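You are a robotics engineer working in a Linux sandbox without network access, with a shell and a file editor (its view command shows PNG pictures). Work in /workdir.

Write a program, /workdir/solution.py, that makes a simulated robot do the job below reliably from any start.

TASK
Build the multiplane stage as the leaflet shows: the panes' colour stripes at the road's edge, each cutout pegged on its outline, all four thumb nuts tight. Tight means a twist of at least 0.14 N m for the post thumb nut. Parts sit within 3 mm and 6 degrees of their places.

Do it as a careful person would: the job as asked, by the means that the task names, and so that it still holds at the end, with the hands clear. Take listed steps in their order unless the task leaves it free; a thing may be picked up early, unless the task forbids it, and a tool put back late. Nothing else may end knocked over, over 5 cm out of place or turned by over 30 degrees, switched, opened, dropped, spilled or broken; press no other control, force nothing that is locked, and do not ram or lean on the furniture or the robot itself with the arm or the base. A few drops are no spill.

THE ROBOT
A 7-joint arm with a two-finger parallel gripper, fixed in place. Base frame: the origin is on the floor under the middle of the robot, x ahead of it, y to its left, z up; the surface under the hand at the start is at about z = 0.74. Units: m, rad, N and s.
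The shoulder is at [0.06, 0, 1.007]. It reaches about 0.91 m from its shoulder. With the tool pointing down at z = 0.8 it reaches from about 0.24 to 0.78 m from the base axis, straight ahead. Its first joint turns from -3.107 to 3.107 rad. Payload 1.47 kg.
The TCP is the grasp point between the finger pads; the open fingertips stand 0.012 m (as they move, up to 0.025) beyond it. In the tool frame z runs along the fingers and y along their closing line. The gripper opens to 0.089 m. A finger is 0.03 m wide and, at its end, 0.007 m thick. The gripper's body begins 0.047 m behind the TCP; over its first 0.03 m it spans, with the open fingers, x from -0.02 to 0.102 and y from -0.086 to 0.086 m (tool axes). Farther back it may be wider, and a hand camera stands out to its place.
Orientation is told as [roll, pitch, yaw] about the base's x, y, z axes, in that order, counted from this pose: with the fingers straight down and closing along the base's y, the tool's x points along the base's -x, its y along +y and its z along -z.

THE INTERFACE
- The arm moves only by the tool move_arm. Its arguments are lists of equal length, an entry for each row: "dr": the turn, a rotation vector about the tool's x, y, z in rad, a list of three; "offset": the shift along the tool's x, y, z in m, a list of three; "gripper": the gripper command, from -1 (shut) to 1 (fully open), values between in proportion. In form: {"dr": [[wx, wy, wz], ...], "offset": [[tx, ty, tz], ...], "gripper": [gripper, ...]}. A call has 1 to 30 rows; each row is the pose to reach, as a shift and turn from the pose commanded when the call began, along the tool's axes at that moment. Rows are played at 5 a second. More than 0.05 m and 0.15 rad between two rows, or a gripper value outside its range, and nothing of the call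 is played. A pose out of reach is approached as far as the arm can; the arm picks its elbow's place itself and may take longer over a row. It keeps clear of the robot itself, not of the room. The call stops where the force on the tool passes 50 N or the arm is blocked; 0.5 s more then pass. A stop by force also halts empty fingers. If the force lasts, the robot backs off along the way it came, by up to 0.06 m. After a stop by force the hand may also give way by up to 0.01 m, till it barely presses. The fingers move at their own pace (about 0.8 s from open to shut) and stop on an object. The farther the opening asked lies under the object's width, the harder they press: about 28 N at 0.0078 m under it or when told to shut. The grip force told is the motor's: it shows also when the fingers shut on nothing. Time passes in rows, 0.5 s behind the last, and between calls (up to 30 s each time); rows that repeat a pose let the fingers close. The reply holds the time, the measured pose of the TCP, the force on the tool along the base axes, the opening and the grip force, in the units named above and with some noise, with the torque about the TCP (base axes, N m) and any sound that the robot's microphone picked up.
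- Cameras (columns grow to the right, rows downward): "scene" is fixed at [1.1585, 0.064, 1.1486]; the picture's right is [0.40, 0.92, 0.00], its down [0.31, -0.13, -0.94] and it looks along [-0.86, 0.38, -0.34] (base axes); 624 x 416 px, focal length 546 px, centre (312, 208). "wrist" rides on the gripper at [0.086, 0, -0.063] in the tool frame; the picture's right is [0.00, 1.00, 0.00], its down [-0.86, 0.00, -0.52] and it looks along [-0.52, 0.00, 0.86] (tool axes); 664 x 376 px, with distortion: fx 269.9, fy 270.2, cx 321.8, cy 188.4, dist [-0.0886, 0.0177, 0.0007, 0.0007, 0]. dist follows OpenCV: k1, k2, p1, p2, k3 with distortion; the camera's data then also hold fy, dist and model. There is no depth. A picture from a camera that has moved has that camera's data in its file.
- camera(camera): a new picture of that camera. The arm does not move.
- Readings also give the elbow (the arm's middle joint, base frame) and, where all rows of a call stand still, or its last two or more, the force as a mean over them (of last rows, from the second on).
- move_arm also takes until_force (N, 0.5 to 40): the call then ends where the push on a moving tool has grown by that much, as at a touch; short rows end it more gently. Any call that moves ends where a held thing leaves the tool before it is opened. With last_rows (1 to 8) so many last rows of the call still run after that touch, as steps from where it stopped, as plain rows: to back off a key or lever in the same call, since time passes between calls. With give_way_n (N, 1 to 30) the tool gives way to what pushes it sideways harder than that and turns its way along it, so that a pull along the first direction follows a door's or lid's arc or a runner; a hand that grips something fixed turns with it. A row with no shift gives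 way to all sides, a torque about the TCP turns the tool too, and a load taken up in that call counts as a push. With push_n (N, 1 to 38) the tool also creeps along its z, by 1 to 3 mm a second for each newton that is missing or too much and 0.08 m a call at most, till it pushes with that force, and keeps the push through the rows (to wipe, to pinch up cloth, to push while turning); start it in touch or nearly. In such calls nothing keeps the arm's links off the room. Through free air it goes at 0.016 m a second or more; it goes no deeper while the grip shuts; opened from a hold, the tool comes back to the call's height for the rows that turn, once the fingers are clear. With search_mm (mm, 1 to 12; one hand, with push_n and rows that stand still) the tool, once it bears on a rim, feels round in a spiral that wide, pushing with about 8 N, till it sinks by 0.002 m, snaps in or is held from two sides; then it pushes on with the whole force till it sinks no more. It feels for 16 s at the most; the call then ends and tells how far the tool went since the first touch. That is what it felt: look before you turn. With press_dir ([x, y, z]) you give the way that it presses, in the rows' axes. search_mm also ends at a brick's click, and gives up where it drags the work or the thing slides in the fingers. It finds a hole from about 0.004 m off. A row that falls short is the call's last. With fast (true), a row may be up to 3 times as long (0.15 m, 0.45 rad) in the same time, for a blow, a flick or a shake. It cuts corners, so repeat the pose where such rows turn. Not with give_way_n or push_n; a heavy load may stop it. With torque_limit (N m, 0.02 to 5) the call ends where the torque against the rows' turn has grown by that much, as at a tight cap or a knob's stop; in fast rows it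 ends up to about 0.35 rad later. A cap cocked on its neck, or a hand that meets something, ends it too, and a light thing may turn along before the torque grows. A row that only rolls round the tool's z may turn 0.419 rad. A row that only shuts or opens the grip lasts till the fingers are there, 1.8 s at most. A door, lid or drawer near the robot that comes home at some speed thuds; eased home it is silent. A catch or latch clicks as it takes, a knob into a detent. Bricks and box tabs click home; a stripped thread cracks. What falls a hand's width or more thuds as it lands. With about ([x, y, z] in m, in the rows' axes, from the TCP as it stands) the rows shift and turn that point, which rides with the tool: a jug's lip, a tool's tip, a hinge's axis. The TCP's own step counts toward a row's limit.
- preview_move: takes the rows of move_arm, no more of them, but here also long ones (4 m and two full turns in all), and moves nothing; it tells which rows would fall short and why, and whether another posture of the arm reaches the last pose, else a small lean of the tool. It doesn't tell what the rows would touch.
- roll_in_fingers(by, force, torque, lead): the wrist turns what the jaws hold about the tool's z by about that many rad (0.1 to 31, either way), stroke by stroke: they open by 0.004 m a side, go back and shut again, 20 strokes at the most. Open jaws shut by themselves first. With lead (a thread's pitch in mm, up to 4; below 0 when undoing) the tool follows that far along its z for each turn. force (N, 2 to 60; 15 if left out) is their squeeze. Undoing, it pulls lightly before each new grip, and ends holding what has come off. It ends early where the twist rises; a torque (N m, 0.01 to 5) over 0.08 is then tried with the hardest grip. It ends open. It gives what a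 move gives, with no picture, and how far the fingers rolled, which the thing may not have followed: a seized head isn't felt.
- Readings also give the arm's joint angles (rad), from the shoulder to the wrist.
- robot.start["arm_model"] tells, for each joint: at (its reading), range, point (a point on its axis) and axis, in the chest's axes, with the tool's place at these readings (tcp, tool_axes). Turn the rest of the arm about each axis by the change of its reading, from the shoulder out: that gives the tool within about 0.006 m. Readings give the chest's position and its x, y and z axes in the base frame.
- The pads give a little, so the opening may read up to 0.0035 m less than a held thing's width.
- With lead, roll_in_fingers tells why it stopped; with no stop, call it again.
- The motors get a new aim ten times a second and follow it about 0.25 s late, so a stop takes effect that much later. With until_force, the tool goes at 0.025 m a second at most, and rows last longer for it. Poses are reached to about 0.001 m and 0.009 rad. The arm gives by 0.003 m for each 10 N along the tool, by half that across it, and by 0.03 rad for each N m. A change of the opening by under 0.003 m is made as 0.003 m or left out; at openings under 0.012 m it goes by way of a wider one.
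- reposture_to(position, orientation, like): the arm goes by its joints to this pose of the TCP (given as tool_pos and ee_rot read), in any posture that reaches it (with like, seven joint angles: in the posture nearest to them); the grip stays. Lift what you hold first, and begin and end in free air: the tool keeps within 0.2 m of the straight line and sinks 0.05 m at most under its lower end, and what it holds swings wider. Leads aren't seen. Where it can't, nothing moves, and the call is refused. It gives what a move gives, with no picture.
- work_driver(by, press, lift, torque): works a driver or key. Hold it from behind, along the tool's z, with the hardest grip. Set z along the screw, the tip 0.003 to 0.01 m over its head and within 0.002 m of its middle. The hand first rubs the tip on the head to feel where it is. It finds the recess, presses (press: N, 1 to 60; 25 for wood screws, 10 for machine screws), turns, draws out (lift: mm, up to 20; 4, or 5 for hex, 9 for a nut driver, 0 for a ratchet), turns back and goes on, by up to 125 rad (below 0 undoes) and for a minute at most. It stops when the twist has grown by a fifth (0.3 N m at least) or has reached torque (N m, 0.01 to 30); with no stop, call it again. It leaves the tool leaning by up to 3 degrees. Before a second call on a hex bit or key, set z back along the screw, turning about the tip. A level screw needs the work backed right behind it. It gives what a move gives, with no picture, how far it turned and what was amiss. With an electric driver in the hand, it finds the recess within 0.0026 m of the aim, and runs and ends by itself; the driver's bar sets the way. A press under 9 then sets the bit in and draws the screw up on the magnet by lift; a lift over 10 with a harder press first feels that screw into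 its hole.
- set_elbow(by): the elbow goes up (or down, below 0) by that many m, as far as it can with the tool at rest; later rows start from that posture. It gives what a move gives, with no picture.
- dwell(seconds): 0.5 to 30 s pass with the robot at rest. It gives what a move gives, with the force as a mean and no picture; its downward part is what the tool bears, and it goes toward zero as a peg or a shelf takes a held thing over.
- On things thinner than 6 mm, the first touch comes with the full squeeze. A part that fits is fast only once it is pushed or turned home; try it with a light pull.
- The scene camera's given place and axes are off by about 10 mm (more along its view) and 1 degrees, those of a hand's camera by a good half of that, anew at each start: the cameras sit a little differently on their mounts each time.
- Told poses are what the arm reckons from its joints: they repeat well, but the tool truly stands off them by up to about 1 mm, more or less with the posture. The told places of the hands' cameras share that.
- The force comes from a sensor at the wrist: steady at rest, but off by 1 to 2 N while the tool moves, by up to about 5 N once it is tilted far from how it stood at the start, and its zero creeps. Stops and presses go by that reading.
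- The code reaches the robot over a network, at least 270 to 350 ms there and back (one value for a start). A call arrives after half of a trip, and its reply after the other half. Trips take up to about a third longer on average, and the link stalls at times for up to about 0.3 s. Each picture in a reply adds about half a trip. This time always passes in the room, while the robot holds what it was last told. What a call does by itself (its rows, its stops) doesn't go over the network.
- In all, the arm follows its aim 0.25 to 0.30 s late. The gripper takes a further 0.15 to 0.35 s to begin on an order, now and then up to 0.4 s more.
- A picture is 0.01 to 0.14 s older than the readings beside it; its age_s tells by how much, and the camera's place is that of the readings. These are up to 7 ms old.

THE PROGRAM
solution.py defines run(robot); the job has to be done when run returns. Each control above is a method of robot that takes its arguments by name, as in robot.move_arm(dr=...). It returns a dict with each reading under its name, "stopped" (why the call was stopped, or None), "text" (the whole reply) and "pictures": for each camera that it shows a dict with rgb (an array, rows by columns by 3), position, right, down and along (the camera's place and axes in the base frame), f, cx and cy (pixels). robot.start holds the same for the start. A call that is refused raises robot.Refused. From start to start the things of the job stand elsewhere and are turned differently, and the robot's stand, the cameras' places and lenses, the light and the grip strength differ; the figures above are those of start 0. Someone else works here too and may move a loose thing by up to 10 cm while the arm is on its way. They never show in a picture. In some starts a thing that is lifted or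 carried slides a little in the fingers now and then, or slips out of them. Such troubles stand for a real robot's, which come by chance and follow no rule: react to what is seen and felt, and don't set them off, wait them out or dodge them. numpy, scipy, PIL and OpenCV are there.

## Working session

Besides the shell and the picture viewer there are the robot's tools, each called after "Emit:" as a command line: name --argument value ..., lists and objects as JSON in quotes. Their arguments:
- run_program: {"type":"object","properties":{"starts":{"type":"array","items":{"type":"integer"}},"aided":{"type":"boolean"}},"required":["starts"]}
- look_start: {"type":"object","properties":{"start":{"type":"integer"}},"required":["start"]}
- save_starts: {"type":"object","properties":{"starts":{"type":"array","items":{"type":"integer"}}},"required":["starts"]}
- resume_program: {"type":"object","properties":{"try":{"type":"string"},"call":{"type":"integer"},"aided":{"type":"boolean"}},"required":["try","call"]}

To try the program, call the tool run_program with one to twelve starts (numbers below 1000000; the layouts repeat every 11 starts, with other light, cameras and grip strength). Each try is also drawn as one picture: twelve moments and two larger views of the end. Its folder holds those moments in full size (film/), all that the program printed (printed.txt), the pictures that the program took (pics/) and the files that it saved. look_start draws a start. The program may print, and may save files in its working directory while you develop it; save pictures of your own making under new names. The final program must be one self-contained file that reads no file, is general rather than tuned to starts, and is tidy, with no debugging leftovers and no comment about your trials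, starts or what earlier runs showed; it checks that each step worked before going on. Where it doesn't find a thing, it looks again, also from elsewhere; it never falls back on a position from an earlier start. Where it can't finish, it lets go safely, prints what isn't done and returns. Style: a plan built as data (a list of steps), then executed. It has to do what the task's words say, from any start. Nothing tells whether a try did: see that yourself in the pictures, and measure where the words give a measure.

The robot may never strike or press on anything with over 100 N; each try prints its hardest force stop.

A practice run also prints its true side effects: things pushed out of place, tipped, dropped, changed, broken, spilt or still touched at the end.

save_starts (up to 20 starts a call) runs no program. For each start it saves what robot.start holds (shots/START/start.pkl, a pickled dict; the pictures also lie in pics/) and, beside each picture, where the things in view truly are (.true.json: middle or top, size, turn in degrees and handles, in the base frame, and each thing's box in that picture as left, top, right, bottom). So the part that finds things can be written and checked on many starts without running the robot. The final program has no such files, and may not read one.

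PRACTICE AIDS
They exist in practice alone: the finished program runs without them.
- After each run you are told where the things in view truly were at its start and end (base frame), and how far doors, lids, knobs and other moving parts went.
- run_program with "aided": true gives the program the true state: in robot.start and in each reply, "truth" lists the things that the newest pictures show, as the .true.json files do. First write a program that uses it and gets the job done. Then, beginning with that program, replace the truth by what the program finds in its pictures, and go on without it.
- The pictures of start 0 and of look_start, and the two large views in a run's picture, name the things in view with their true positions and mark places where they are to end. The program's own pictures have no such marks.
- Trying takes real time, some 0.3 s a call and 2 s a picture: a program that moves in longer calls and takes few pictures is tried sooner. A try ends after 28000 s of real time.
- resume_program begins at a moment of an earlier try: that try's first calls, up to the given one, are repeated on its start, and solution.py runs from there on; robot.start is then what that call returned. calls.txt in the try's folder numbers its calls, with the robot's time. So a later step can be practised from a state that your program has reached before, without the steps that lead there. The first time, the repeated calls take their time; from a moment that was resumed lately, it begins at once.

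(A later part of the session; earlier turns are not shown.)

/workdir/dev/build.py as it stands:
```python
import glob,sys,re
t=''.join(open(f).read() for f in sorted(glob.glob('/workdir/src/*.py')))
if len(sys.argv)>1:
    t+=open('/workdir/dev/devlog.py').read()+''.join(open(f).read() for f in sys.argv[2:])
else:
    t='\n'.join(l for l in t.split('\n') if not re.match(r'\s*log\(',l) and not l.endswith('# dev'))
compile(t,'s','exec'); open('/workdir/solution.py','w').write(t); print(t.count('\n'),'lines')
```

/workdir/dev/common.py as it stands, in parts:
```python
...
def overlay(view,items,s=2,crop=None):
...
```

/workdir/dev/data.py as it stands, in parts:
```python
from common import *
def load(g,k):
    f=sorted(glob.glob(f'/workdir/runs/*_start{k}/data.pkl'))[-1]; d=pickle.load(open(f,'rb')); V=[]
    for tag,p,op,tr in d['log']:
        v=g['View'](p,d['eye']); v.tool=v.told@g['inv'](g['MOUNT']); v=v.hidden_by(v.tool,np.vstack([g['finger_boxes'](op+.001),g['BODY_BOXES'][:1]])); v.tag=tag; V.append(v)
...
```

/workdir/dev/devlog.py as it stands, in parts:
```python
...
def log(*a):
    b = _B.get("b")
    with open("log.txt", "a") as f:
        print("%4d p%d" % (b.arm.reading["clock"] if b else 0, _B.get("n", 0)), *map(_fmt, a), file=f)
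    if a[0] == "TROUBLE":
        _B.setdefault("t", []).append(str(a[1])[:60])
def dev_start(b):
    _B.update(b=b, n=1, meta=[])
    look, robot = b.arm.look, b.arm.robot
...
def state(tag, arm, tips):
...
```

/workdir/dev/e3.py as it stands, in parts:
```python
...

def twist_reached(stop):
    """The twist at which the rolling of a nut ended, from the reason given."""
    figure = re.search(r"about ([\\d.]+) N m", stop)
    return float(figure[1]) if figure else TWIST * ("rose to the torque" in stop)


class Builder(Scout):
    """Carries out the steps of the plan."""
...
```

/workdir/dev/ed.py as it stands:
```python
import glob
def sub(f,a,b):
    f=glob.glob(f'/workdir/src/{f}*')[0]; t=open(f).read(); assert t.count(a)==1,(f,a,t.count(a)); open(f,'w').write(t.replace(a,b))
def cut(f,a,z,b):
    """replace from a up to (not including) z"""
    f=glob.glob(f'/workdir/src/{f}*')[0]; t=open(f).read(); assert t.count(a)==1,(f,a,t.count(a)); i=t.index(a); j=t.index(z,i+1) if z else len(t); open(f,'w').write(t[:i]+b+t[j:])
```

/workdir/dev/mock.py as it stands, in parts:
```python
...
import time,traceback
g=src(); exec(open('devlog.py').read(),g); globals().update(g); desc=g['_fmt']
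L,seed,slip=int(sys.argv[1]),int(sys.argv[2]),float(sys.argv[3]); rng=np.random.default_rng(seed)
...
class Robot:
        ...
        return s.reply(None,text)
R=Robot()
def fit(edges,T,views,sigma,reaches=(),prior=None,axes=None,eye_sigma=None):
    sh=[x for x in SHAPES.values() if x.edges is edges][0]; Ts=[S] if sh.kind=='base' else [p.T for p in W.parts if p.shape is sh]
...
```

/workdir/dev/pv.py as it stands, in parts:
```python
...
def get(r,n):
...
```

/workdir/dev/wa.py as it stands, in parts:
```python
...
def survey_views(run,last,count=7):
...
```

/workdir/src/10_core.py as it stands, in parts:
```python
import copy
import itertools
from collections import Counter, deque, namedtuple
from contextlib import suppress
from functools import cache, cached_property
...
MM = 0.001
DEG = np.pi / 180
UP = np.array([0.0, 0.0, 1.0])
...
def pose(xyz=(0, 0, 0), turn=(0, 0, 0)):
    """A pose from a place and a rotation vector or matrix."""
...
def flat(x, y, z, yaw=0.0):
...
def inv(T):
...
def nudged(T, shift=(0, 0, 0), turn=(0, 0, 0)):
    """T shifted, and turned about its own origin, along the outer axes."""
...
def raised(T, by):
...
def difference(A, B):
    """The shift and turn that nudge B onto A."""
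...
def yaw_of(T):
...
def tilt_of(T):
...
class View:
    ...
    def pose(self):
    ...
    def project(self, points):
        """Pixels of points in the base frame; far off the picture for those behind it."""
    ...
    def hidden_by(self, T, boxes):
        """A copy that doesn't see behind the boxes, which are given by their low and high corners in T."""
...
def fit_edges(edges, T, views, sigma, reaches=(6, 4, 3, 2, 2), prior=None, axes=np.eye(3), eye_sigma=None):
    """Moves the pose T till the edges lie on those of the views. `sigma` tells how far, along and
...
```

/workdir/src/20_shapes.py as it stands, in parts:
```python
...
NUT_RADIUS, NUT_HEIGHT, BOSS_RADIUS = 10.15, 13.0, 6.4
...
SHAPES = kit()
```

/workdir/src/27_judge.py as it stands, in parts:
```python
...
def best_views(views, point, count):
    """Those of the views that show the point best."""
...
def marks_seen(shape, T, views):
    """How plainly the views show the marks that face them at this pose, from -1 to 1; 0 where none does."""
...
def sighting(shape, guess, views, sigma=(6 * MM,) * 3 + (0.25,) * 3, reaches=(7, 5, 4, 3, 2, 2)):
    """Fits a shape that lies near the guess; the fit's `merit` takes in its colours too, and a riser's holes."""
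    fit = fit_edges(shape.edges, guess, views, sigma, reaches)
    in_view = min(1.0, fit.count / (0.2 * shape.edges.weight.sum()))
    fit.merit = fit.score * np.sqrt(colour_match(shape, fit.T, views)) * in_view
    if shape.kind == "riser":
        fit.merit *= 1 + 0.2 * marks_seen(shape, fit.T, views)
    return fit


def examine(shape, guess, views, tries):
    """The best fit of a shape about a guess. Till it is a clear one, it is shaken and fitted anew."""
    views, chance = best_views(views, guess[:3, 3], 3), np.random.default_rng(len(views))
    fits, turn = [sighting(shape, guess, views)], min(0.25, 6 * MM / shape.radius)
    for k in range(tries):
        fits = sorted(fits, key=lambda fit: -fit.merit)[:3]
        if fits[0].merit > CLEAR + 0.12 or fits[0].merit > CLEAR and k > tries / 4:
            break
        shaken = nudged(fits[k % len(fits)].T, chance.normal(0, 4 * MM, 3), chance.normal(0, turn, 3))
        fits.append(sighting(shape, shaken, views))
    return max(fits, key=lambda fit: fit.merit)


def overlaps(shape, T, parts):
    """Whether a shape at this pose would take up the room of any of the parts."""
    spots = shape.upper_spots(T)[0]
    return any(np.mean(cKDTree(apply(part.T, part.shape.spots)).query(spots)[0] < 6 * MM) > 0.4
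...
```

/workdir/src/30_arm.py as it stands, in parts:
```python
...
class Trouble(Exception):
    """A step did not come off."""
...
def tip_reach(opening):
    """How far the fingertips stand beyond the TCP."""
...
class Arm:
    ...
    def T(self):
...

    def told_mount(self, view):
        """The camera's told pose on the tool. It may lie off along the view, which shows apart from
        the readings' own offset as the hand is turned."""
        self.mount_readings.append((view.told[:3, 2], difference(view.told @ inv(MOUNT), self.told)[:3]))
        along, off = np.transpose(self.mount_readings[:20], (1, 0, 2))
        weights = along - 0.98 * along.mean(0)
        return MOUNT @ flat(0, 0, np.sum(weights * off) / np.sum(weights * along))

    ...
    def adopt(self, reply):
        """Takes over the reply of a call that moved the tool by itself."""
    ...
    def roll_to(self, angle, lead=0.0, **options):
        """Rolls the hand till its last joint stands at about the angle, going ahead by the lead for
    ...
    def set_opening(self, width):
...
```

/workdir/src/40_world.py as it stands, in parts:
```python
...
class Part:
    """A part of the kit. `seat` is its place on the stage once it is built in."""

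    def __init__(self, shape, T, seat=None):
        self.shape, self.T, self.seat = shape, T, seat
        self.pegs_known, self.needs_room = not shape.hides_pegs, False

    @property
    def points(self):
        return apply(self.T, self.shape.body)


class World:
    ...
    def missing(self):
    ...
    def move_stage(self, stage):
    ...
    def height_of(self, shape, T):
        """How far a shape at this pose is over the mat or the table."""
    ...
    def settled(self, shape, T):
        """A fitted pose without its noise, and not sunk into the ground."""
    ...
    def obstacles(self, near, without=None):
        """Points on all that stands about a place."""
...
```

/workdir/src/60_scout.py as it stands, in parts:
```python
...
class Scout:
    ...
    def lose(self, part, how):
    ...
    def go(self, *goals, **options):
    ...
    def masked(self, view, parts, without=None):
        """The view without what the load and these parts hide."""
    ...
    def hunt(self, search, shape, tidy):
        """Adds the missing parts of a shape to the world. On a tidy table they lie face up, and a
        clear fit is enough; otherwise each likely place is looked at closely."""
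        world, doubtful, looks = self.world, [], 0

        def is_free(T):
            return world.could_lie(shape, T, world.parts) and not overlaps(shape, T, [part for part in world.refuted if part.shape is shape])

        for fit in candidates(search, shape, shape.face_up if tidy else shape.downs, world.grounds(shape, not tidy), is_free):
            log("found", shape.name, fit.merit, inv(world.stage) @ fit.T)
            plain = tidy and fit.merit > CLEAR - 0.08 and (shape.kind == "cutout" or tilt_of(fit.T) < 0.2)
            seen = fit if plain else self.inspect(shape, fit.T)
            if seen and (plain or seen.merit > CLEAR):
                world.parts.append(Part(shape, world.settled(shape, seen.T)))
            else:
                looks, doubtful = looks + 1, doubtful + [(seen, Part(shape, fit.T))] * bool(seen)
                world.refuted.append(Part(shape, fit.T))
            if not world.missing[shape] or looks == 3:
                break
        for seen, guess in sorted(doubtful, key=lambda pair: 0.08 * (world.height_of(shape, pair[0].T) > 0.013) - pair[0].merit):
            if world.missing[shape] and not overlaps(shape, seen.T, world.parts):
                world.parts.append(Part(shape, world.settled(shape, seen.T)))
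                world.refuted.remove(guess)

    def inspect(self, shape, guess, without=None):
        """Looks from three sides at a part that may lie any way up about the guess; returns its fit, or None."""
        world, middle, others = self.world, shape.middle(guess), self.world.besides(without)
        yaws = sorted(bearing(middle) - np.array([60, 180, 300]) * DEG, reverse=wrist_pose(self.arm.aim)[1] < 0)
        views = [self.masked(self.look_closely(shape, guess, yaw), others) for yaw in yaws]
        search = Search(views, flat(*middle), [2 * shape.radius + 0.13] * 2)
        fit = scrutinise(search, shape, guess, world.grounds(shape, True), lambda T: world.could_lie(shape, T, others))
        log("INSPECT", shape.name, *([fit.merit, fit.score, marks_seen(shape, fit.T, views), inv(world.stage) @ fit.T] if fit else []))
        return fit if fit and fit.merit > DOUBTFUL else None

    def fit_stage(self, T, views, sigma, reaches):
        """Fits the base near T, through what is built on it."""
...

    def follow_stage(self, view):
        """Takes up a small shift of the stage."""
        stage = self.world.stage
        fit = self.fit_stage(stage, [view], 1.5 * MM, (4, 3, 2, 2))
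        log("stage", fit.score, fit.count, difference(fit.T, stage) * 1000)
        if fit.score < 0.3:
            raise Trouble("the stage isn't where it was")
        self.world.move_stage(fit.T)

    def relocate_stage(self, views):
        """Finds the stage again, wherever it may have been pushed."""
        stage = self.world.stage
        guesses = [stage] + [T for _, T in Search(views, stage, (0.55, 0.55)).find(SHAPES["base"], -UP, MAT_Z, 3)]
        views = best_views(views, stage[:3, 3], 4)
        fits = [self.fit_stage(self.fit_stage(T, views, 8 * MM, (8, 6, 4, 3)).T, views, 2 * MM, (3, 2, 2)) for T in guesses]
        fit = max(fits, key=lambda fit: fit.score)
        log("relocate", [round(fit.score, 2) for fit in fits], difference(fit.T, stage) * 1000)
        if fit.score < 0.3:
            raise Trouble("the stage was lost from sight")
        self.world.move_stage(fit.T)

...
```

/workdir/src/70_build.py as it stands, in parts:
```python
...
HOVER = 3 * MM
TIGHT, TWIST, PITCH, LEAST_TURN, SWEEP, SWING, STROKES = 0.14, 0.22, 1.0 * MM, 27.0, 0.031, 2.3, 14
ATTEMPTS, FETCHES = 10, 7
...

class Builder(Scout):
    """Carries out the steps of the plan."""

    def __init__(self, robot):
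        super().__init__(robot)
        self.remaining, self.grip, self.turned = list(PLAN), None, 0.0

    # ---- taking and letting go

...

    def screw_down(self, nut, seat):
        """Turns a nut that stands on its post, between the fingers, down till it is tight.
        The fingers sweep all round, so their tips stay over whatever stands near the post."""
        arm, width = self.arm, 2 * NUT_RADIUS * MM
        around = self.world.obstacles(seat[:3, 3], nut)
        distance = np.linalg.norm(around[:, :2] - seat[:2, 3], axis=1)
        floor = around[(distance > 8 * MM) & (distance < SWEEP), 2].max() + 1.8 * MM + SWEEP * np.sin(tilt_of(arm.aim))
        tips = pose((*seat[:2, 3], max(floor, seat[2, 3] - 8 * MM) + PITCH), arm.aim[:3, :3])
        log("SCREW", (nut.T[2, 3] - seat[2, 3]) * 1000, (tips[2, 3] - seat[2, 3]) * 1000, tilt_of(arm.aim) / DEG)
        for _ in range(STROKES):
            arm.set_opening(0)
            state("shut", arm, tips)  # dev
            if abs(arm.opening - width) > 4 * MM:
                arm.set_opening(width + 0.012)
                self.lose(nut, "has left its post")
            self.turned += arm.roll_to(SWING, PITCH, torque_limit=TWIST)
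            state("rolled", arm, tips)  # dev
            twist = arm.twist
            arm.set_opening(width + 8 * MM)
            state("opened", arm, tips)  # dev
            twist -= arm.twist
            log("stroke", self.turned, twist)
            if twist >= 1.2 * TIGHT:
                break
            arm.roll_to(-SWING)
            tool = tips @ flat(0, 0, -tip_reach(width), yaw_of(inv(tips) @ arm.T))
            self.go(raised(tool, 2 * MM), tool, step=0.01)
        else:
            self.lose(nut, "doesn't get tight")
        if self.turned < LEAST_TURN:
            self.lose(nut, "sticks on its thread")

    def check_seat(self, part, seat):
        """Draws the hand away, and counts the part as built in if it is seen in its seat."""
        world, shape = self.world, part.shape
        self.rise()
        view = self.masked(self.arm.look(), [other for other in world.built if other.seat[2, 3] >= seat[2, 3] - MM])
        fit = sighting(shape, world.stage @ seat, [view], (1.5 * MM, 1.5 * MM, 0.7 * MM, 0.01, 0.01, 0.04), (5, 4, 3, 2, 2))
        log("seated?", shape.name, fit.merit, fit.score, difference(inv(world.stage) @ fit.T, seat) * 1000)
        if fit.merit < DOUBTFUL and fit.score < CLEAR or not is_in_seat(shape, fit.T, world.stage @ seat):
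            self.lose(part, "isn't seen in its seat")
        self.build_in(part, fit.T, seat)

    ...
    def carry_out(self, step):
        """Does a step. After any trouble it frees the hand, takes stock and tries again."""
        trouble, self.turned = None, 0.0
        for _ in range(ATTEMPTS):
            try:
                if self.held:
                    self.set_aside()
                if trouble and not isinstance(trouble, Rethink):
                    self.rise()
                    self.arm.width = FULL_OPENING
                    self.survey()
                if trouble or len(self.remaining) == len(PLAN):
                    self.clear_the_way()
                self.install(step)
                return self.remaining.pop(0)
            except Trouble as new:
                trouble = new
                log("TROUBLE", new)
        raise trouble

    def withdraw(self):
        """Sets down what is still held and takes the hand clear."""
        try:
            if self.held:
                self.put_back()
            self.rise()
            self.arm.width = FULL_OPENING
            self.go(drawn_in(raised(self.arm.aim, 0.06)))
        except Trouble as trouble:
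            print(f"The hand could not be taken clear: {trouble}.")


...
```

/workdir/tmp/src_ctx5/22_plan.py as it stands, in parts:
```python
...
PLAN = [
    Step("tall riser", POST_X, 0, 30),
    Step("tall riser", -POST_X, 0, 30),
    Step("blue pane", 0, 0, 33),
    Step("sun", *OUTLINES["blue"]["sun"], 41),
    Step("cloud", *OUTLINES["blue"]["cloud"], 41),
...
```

```bash
cd /workdir/dev; export OMP_NUM_THREADS=1; python - <<'E'
from ed import *
sub('10','import itertools\n','import itertools\nimport re\n')
cut('30','''    @property
    def twist(self):''','    def told_mount','')
sub('70','''TIGHT, TWIST, PITCH, LEAST_TURN, SWEEP, SWING, STROKES = 0.14, 0.22, 1.0 * MM, 27.0, 0.031, 2.3, 14''',
'''SNUG, TIGHT, TWIST = 0.12, 0.14, 0.22
PITCH, LEAST_TURN, SWEEP, SWING, STROKES = 1.0 * MM, 27.0, 0.031, 2.3, 16''')
sub('70','''class Builder(Scout):''','''def twist_reached(stop):
    """The twist at which the rolling of a nut ended, from the reason given."""
    figure = re.search(r"about ([\\d.]+) N m", stop)
    return float(figure[1]) if figure else TWIST * ("rose to the torque" in stop)


class Builder(Scout):''')
cut('70','    def screw_down(self, nut, seat):','    def check_seat','''    def screw_down(self, nut, seat):
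        """Runs a nut that stands on its post down with long strokes, and tightens it once it bears.
        The fingers sweep all round, so their tips stay over whatever stands near the post."""
        arm, width = self.arm, 2 * NUT_RADIUS * MM
        around = self.world.obstacles(seat[:3, 3], nut)
        distance = np.linalg.norm(around[:, :2] - seat[:2, 3], axis=1)
        floor = around[(distance > 8 * MM) & (distance < SWEEP), 2].max() + 1.8 * MM + SWEEP * np.sin(tilt_of(arm.aim))
        tips = pose((*seat[:2, 3], max(floor, seat[2, 3] - 8 * MM) + PITCH), arm.aim[:3, :3])

        def regrip(angle):
            arm.set_opening(width + 8 * MM)
            arm.roll_to(angle)
            tool = tips @ flat(0, 0, -tip_reach(width), yaw_of(inv(tips) @ arm.T))
            self.go(raised(tool, 2 * MM), tool, step=0.01)
            arm.set_opening(0)
            state("shut", arm, tips)  # dev
            if abs(arm.opening - width) > 4 * MM:
                arm.set_opening(width + 0.012)
                self.lose(nut, "has left its post")

        log("SCREW", (nut.T[2, 3] - seat[2, 3]) * 1000, (tips[2, 3] - seat[2, 3]) * 1000, tilt_of(arm.aim) / DEG)
        arm.set_opening(0)
        for _ in range(STROKES):
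            self.turned += arm.roll_to(SWING, PITCH, torque_limit=SNUG)
            state("rolled %.1f" % self.turned, arm, tips)  # dev
            if arm.reading["stopped"] and self.turned > LEAST_TURN:
                regrip(-1.0)
                reply = arm.adopt(arm.robot.roll_in_fingers(by=4, force=15, torque=TWIST, lead=PITCH / MM))
                arm.width = arm.opening
                state("tightened %.1f" % reply["fingers rolled"], arm, tips)  # dev
                if twist_reached(reply["stopped"] or "") >= 1.2 * TIGHT:
                    return
            regrip(-SWING)
        arm.set_opening(width + 8 * MM)
        self.lose(nut, "doesn't get tight")

''')
cut('60','''                looks, doubtful = looks + 1''','''    def inspect(self''','''                world.refuted.append(Part(shape, fit.T))
                looks, doubtful = looks + 1, doubtful + [(seen, world.refuted[-1])] * bool(seen)
            if not world.missing[shape] or looks == 3:
                break
        for seen, guess in sorted(doubtful, key=lambda pair: 0.08 * (world.height_of(shape, pair[0].T) > 0.013) - pair[0].merit):
            if world.missing[shape] and not overlaps(shape, seen.T, world.parts):
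                world.parts.append(Part(shape, world.settled(shape, seen.T)))
                world.refuted.remove(guess)

''')
E
grep -B62 -m1 "TROUBLE" ../runs/020_start68/log.txt | grep -v " found " | cut -c1-150 | head -24;  grep -A32 -m1 "TROUBLE" ../runs/020_start68/log.txt | grep -v " found " | cut -c1-150 | grep -E "TAKE|hold|enter|home|seated|INSP|stage|INSERT"; python pv.py full 020_start68:41 020_start76:100
```

```text
 259 p33 PUT DOWN <-164.4 72.5 3.2 y0.0 t0.0>
 264 p34 hold 0.633 [0.1 0.1 0.2 -0.4 1.4 0.0] slid 0.646 [0.0 0.1 0.2 -3.2 15.2 -0.1]
 267 p34 lower False -1.15 [-0.1 0.2 0.0] [-0.02, -0.01, 0.0]
 270 p34 lower True 4.55 [-0.1 0.2 0.4] [0.0, -0.04, 0.0]
 271 p34 lower True 4.55 [-0.4 0.1 0.6] [-0.02, -0.05, -0.01]
 271 p34 put down at -0.448
 299 p37 INSPECT thumb nut 0.442 0.642 0 <-165.3 73.3 2.8 y5.7 t5.4>
 299 p37 STEP tall riser(74,0) 1.03
 299 p37 TAKE tall riser <185.9 -149.6 21.6 y0.2 t9.5> g0,0/0 f0 l10 d13
 307 p38 refit first 0.506 0.539
 307 p38 refit tall riser 0.662 0.704 0.703 [1.2 0.8 10.4 168.3 -39.6 -25.1] tilt 12.3
 309 p39 refit tall riser 0.594 0.617 0.536 [0.2 0.2 0.0 -2.6 -1.8 -0.7] tilt 12.1
 316 p39 gripped 0.0185 0.018 [-0.2 -0.3 -1.3 -1.3 -1.2 -4.3]
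 319 p40 hold 0.315 [0.1 -0.0 0.5 0.8 12.3 -4.1] slid 0.565 [-3.4 0.4 9.3 -1.3 -144.8 1.4]
 319 p40 INSERT tall riser(74,0) 0.709
 324 p41 hold 0.567 [-0.1 -0.0 0.1 0.0 -0.9 -0.3] slid 0.569 [-0.2 -0.0 0.3 -0.6 -5.9 -0.4]
 324 p41 stage 0.677 236 [0.5 -0.2 -0.0 0.0 -0.0 -0.3]
 326 p41 settled 0.411
 328 p41 lower True 9.07 [-0.4 0.3 0.5] [-0.01, -0.05, -0.03]
 330 p41 lower True 9.07 [-0.2 0.5 0.4] [-0.03, -0.04, -0.03]
 330 p41 entered 2.07
 331 p42 hold 0.55 [0.0 -0.0 0.4 -0.6 8.4 1.6] slid 0.56 [-0.5 -0.0 1.0 -0.9 3.5 1.6]
 331 p42 stage 0.691 237 [-0.4 0.0 0.0 0.0 -0.0 -0.4]
 332 p42 settled 0.541
 378 p49 hold 0.454 [-0.0 0.0 0.6 -1.1 7.1 3.1] slid 0.689 [-1.9 0.0 2.5 -1.7 -8.2 3.6]
 410 p52 INSPECT tall riser 0.756 0.792 0.994 <-0.7 -84.2 19.8 y89.8 t0.4>
 443 p59 TAKE tall riser <-0.4 -84.1 20.2 y89.8 t0.0> g0,0/0 f1 l0 d13
 470 p62 hold 0.609 [-0.0 0.4 0.6 0.2 4.0 -2.9] slid 0.707 [-1.0 0.5 1.9 -0.4 -8.8 -2.8]
 470 p62 INSERT tall riser(74,0) 0.202
 475 p63 hold 0.637 [-0.1 0.4 0.3 0.3 7.1 -4.7] slid 0.705 [-1.1 0.5 1.8 0.7 -7.8 -2.8]
 475 p63 stage 0.669 267 [-0.2 -0.3 0.0 0.0 0.0 0.7]
 481 p63 entered -4.95
 489 p63 home [-0.2 0.0 -0.2 -0.6 1.3 1.3]
 495 p64 seated? tall riser 0.622 0.838 [0.3 -0.2 -0.0 0.8 -0.1 -0.6]
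 495 p64 TAKE tall riser <305.2 -149.8 20.7 y0.1 t0.0> g0,-24/0 f0 l40 d16 gap7
```

View /workdir/tmp/a.png

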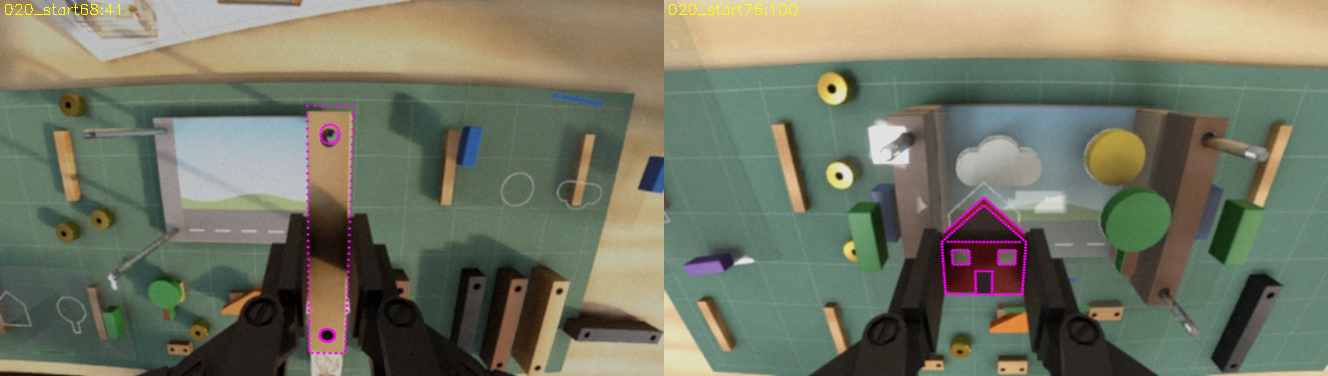

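```bash
cd /workdir/dev; export OMP_NUM_THREADS=1; grep " found tall" ../runs/020_start68/log.txt | head -3; cat > t_lev.py <<'E'
from wa import *
run='020_start68'; sh=SHAPES['tall riser']; m=get(run,38)[1]; S=m['stage']; T=S@flat(.185,-.15,.02)
ims=[]
for tag,V in (('survey',best_views(survey_views(run,13),T[:3,3],3)),('38',[get(run,38)[0]]),('38+39',[get(run,38)[0],get(run,39)[0]])):
    f=sighting(sh,T,V,(3*MM,3*MM,1.5*MM,.04,.04,.05)); f2=sighting(sh,T,V); f3=examine(sh,T,V,12)
    print(tag,[(round(x.merit,2),round(x.score,2),desc(inv(S)@x.T)) for x in (f,f2,f3)])
    v=V[-1]; im=overlay(v,[(sh.edges,f.T)],2); c=(v.project(T[None,:3,3])[0]*2).astype(int); ims.append(cv2.copyMakeBorder(im,300,300,300,300,0)[c[1]+50:c[1]+550,c[0]+120:c[0]+480])
cv2.imwrite('/workdir/tmp/a.png',np.hstack(ims))
E
python t_lev.py
```

```text
  45 p13 found tall riser 0.705 <305.2 -149.9 20.8 y0.1 t1.8>
  45 p13 found tall riser 0.562 <185.9 -149.6 20.6 y0.2 t9.5>
survey [(np.float64(0.61), np.float64(0.65), '<185.5 -149.7 20.6 y0.1 t0.1>'), (np.float64(0.56), np.float64(0.61), '<185.8 -149.6 20.5 y0.2 t9.3>'), (np.float64(0.57), np.float64(0.61), '<185.8 -149.8 20.4 y0.1 t10.1>')]
38 [(np.float64(0.53), np.float64(0.57), '<185.2 -149.6 20.0 y0.3 t0.0>'), (np.float64(0.58), np.float64(0.62), '<186.5 -149.4 27.0 y-0.8 t6.5>'), (np.float64(0.67), np.float64(0.71), '<187.2 -148.8 32.6 y-0.5 t12.4>')]
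38+39 [(np.float64(0.56), np.float64(0.58), '<185.2 -149.8 19.6 y0.2 t0.1>'), (np.float64(0.55), np.float64(0.58), '<186.1 -150.1 23.1 y-0.3 t12.6>'), (np.float64(0.6), np.float64(0.62), '<186.9 -149.2 29.5 y-1.2 t8.5>')]
```

View /workdir/tmp/a.png

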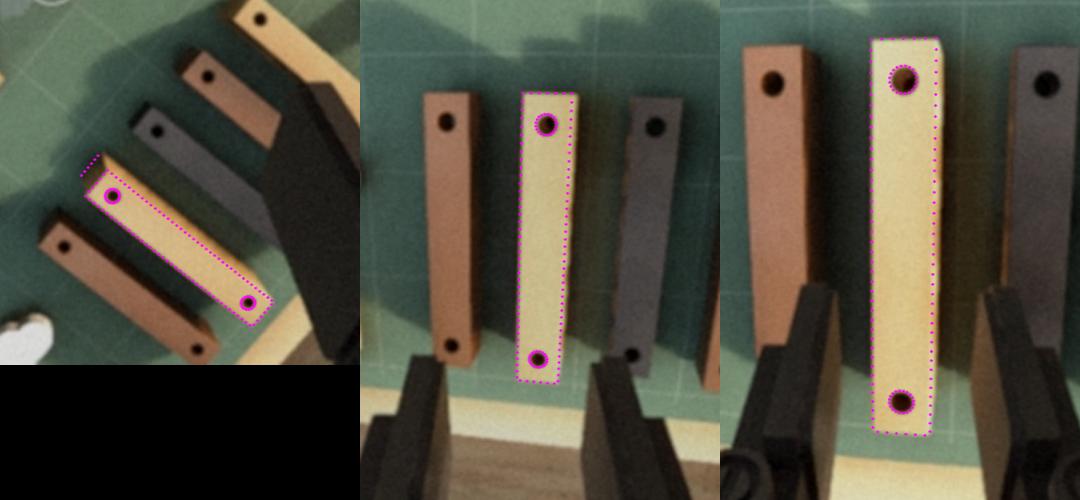

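```bash
cd /workdir/dev; export OMP_NUM_THREADS=1; python - <<'E'
from ed import *
sub('27','''its colours too, and a riser's holes."""''','''its colours too. For a
    riser it counts whether its holes show, and whether it lies on a face."""''')
sub('27','''        fit.merit *= 1 + 0.2 * marks_seen(shape, fit.T, views)
''','''        fit.merit *= (1 + 0.2 * marks_seen(shape, fit.T, views)) * (1 if np.abs(fit.T[2, :3]).max() > np.cos(0.06) else 0.86)
''')
sub('27','''        fits.append(sighting(shape, shaken, views))
    return max(fits, key=lambda fit: fit.merit)
''','''        fits.append(sighting(shape, shaken, views))
    if shape.kind == "riser":
        T = max(fits, key=lambda fit: fit.merit).T
        upright = max(np.vstack([T[:3, :3].T, -T[:3, :3].T]), key=lambda axis: axis[2])
        fits.append(sighting(shape, nudged(T, turn=np.cross(upright, UP)), views, (4 * MM,) * 3 + (0.01, 0.01, 0.1)))
    return max(fits, key=lambda fit: fit.merit)
''')
cut('60','    def follow_stage(self, view):','    def relocate_stage','''    def follow_stage(self, view):
        """Takes up a small shift of the stage. Where its base hardly shows, the topmost parts have to be in their places."""
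        world = self.world
        fit = self.fit_stage(world.stage, [view], 1.5 * MM, (4, 3, 2, 2))
        log("stage", fit.score, fit.count, difference(fit.T, world.stage) * 1000)
        if fit.score > 0.3:
            world.move_stage(fit.T)
        elif not any(fit_edges(part.shape.edges, part.T, [self.masked(view, [])], (MM,) * 3 + (0.005,) * 3, (3, 2, 2)).score > 0.45
                     for part in sorted(world.built, key=lambda part: part.seat[2, 3])[-3:]):
            raise Trouble("the stage isn't where it was")

''')
sub('70','''            except Trouble as new:
                trouble = new
                log("TROUBLE", new)
        raise trouble
''','''            except self.mishaps as new:
                trouble = new
                log("TROUBLE", new)
        raise trouble
''')
sub('70','''        self.remaining, self.grip, self.turned = list(PLAN), None, 0.0
''','''        self.remaining, self.grip, self.turned = list(PLAN), None, 0.0
        self.mishaps = (Trouble, robot.Refused, ValueError, IndexError)
''')
sub('70','''        except Trouble as trouble:
            print(f"The hand''','''        except self.mishaps as trouble:
            print(f"The hand''')
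sub('70','''    except Trouble as trouble:
        print(f"Stopped''','''    except builder.mishaps as trouble:
        print(f"Stopped''')
t=open('devlog.py').read()
t=t.replace('''    if a[0] == "TROUBLE":
''','''    if a[0] == "TROUBLE":
        if not isinstance(a[1], Trouble):
            import traceback; traceback.print_exception(a[1], limit=-3)
''')
open('devlog.py','w').write(t)
t=open('mock.py').read()
t=t.replace("R=Robot()\n","""    def roll_in_fingers(s,by,force,torque,lead):
        s.held=None; s.op=.03; s.clock+=10; s.tw=0
        return s.reply('the twist at the wrist rose to the torque asked for',**{'fingers rolled':1.})
R=Robot()
""")
open('mock.py','w').write(t)
E
python t_lev.py; python - <<'E'
from wa import *
v,m=get('020_start76',100); S=m['stage']
v=v.hidden_by(v.tool@m['hold'],SHAPES[m['held']].boxes)
b=sorted([p for p in m['parts'] if p[2] is not None],key=lambda p:p[2][2,3])[-3:]
for sh in (0,.004,.01,.03): print(sh,[(n,round(fit_edges(SHAPES[n].edges,nudged(T,(sh,sh/2,0)),[v],(MM,)*3+(.005,)*3,(3,2,2)).score,2)) for n,T,s in b])
E
(timeout 280 python mock.py 2 1 0.25 > ../tmp/m_b.txt 2>&1 &) ; timeout 280 python t_sur.py 22 23 25 28 29;  cat ../tmp/m_b.txt
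```

```text
survey [(np.float64(0.61), np.float64(0.65), '<185.5 -149.7 20.6 y0.1 t0.1>'), (np.float64(0.48), np.float64(0.61), '<185.8 -149.6 20.5 y0.2 t9.3>'), (np.float64(0.61), np.float64(0.66), '<185.6 -149.6 21.0 y0.1 t0.0>')]
38 [(np.float64(0.53), np.float64(0.57), '<185.2 -149.6 20.0 y0.3 t0.0>'), (np.float64(0.5), np.float64(0.62), '<186.5 -149.4 27.0 y-0.8 t6.5>'), (np.float64(0.57), np.float64(0.71), '<187.2 -148.8 32.6 y-0.5 t12.4>')]
38+39 [(np.float64(0.56), np.float64(0.58), '<185.2 -149.8 19.6 y0.2 t0.1>'), (np.float64(0.48), np.float64(0.58), '<186.1 -150.1 23.1 y-0.3 t12.6>'), (np.float64(0.55), np.float64(0.57), '<185.3 -149.8 20.3 y0.2 t0.1>')]
0 [('medium riser', np.float64(0.59)), ('green pane', np.float64(0.38)), ('tree', np.float64(0.68))]
0.004 [('medium riser', np.float64(0.14)), ('green pane', np.float64(0.13)), ('tree', np.float64(0.12))]
0.01 [('medium riser', np.float64(0.13)), ('green pane', np.float64(0.1)), ('tree', np.float64(0.08))]
0.03 [('medium riser', np.float64(0.25)), ('green pane', np.float64(0.05)), ('tree', np.float64(0.15))]
22 6 bl:70 gr:66 pu:72 ta:98,102 me:89,89 lo:91,83 ca:86 ho:67 ra:87 cl:91 tr:71 su:83 th:70,72,68,73
23 13 bl:70 gr:62 pu:71 ta:84,75 me:86,84 lo:79,77 ca:70 ho:66 ra:66 cl:77 tr:65 su:79 th:60,67,59,54
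25 28 bl:62 gr:58 pu:62 ta:73,73 me:73,71 lo:58,64 ca:73 ho:49 ra:76 cl:72 tr:69 su:68 th:55,55,55,54
28 41 bl:68 gr:53 pu:68 ta:86,87 me:78,78 lo:62,54 ca:78 ho:56 ra:89 cl:81 tr:63 su:67 th:64,66,64,58
29 6 bl:71 gr:67 pu:72 ta:86,80 me:90,88 lo:83,71 ca:78 ho:61 ra:86 cl:84 tr:75 su:64 th:68,65,71,65
```

```bash
cd /workdir; sleep 45; cat tmp/m_b.txt; export OMP_NUM_THREADS=1; python dev/build.py dev; python -c "import solution"; python -m pyflakes solution.py 2>&1 | head
```

```text
L 2 seed 1 The stage is built and its four nuts are tight.
t 1346 cpu 104 troubles ['the low riser slipped out of the fingers']
   drops 1 hits {}
2229 lines
python3.13: No module named pyflakes
```

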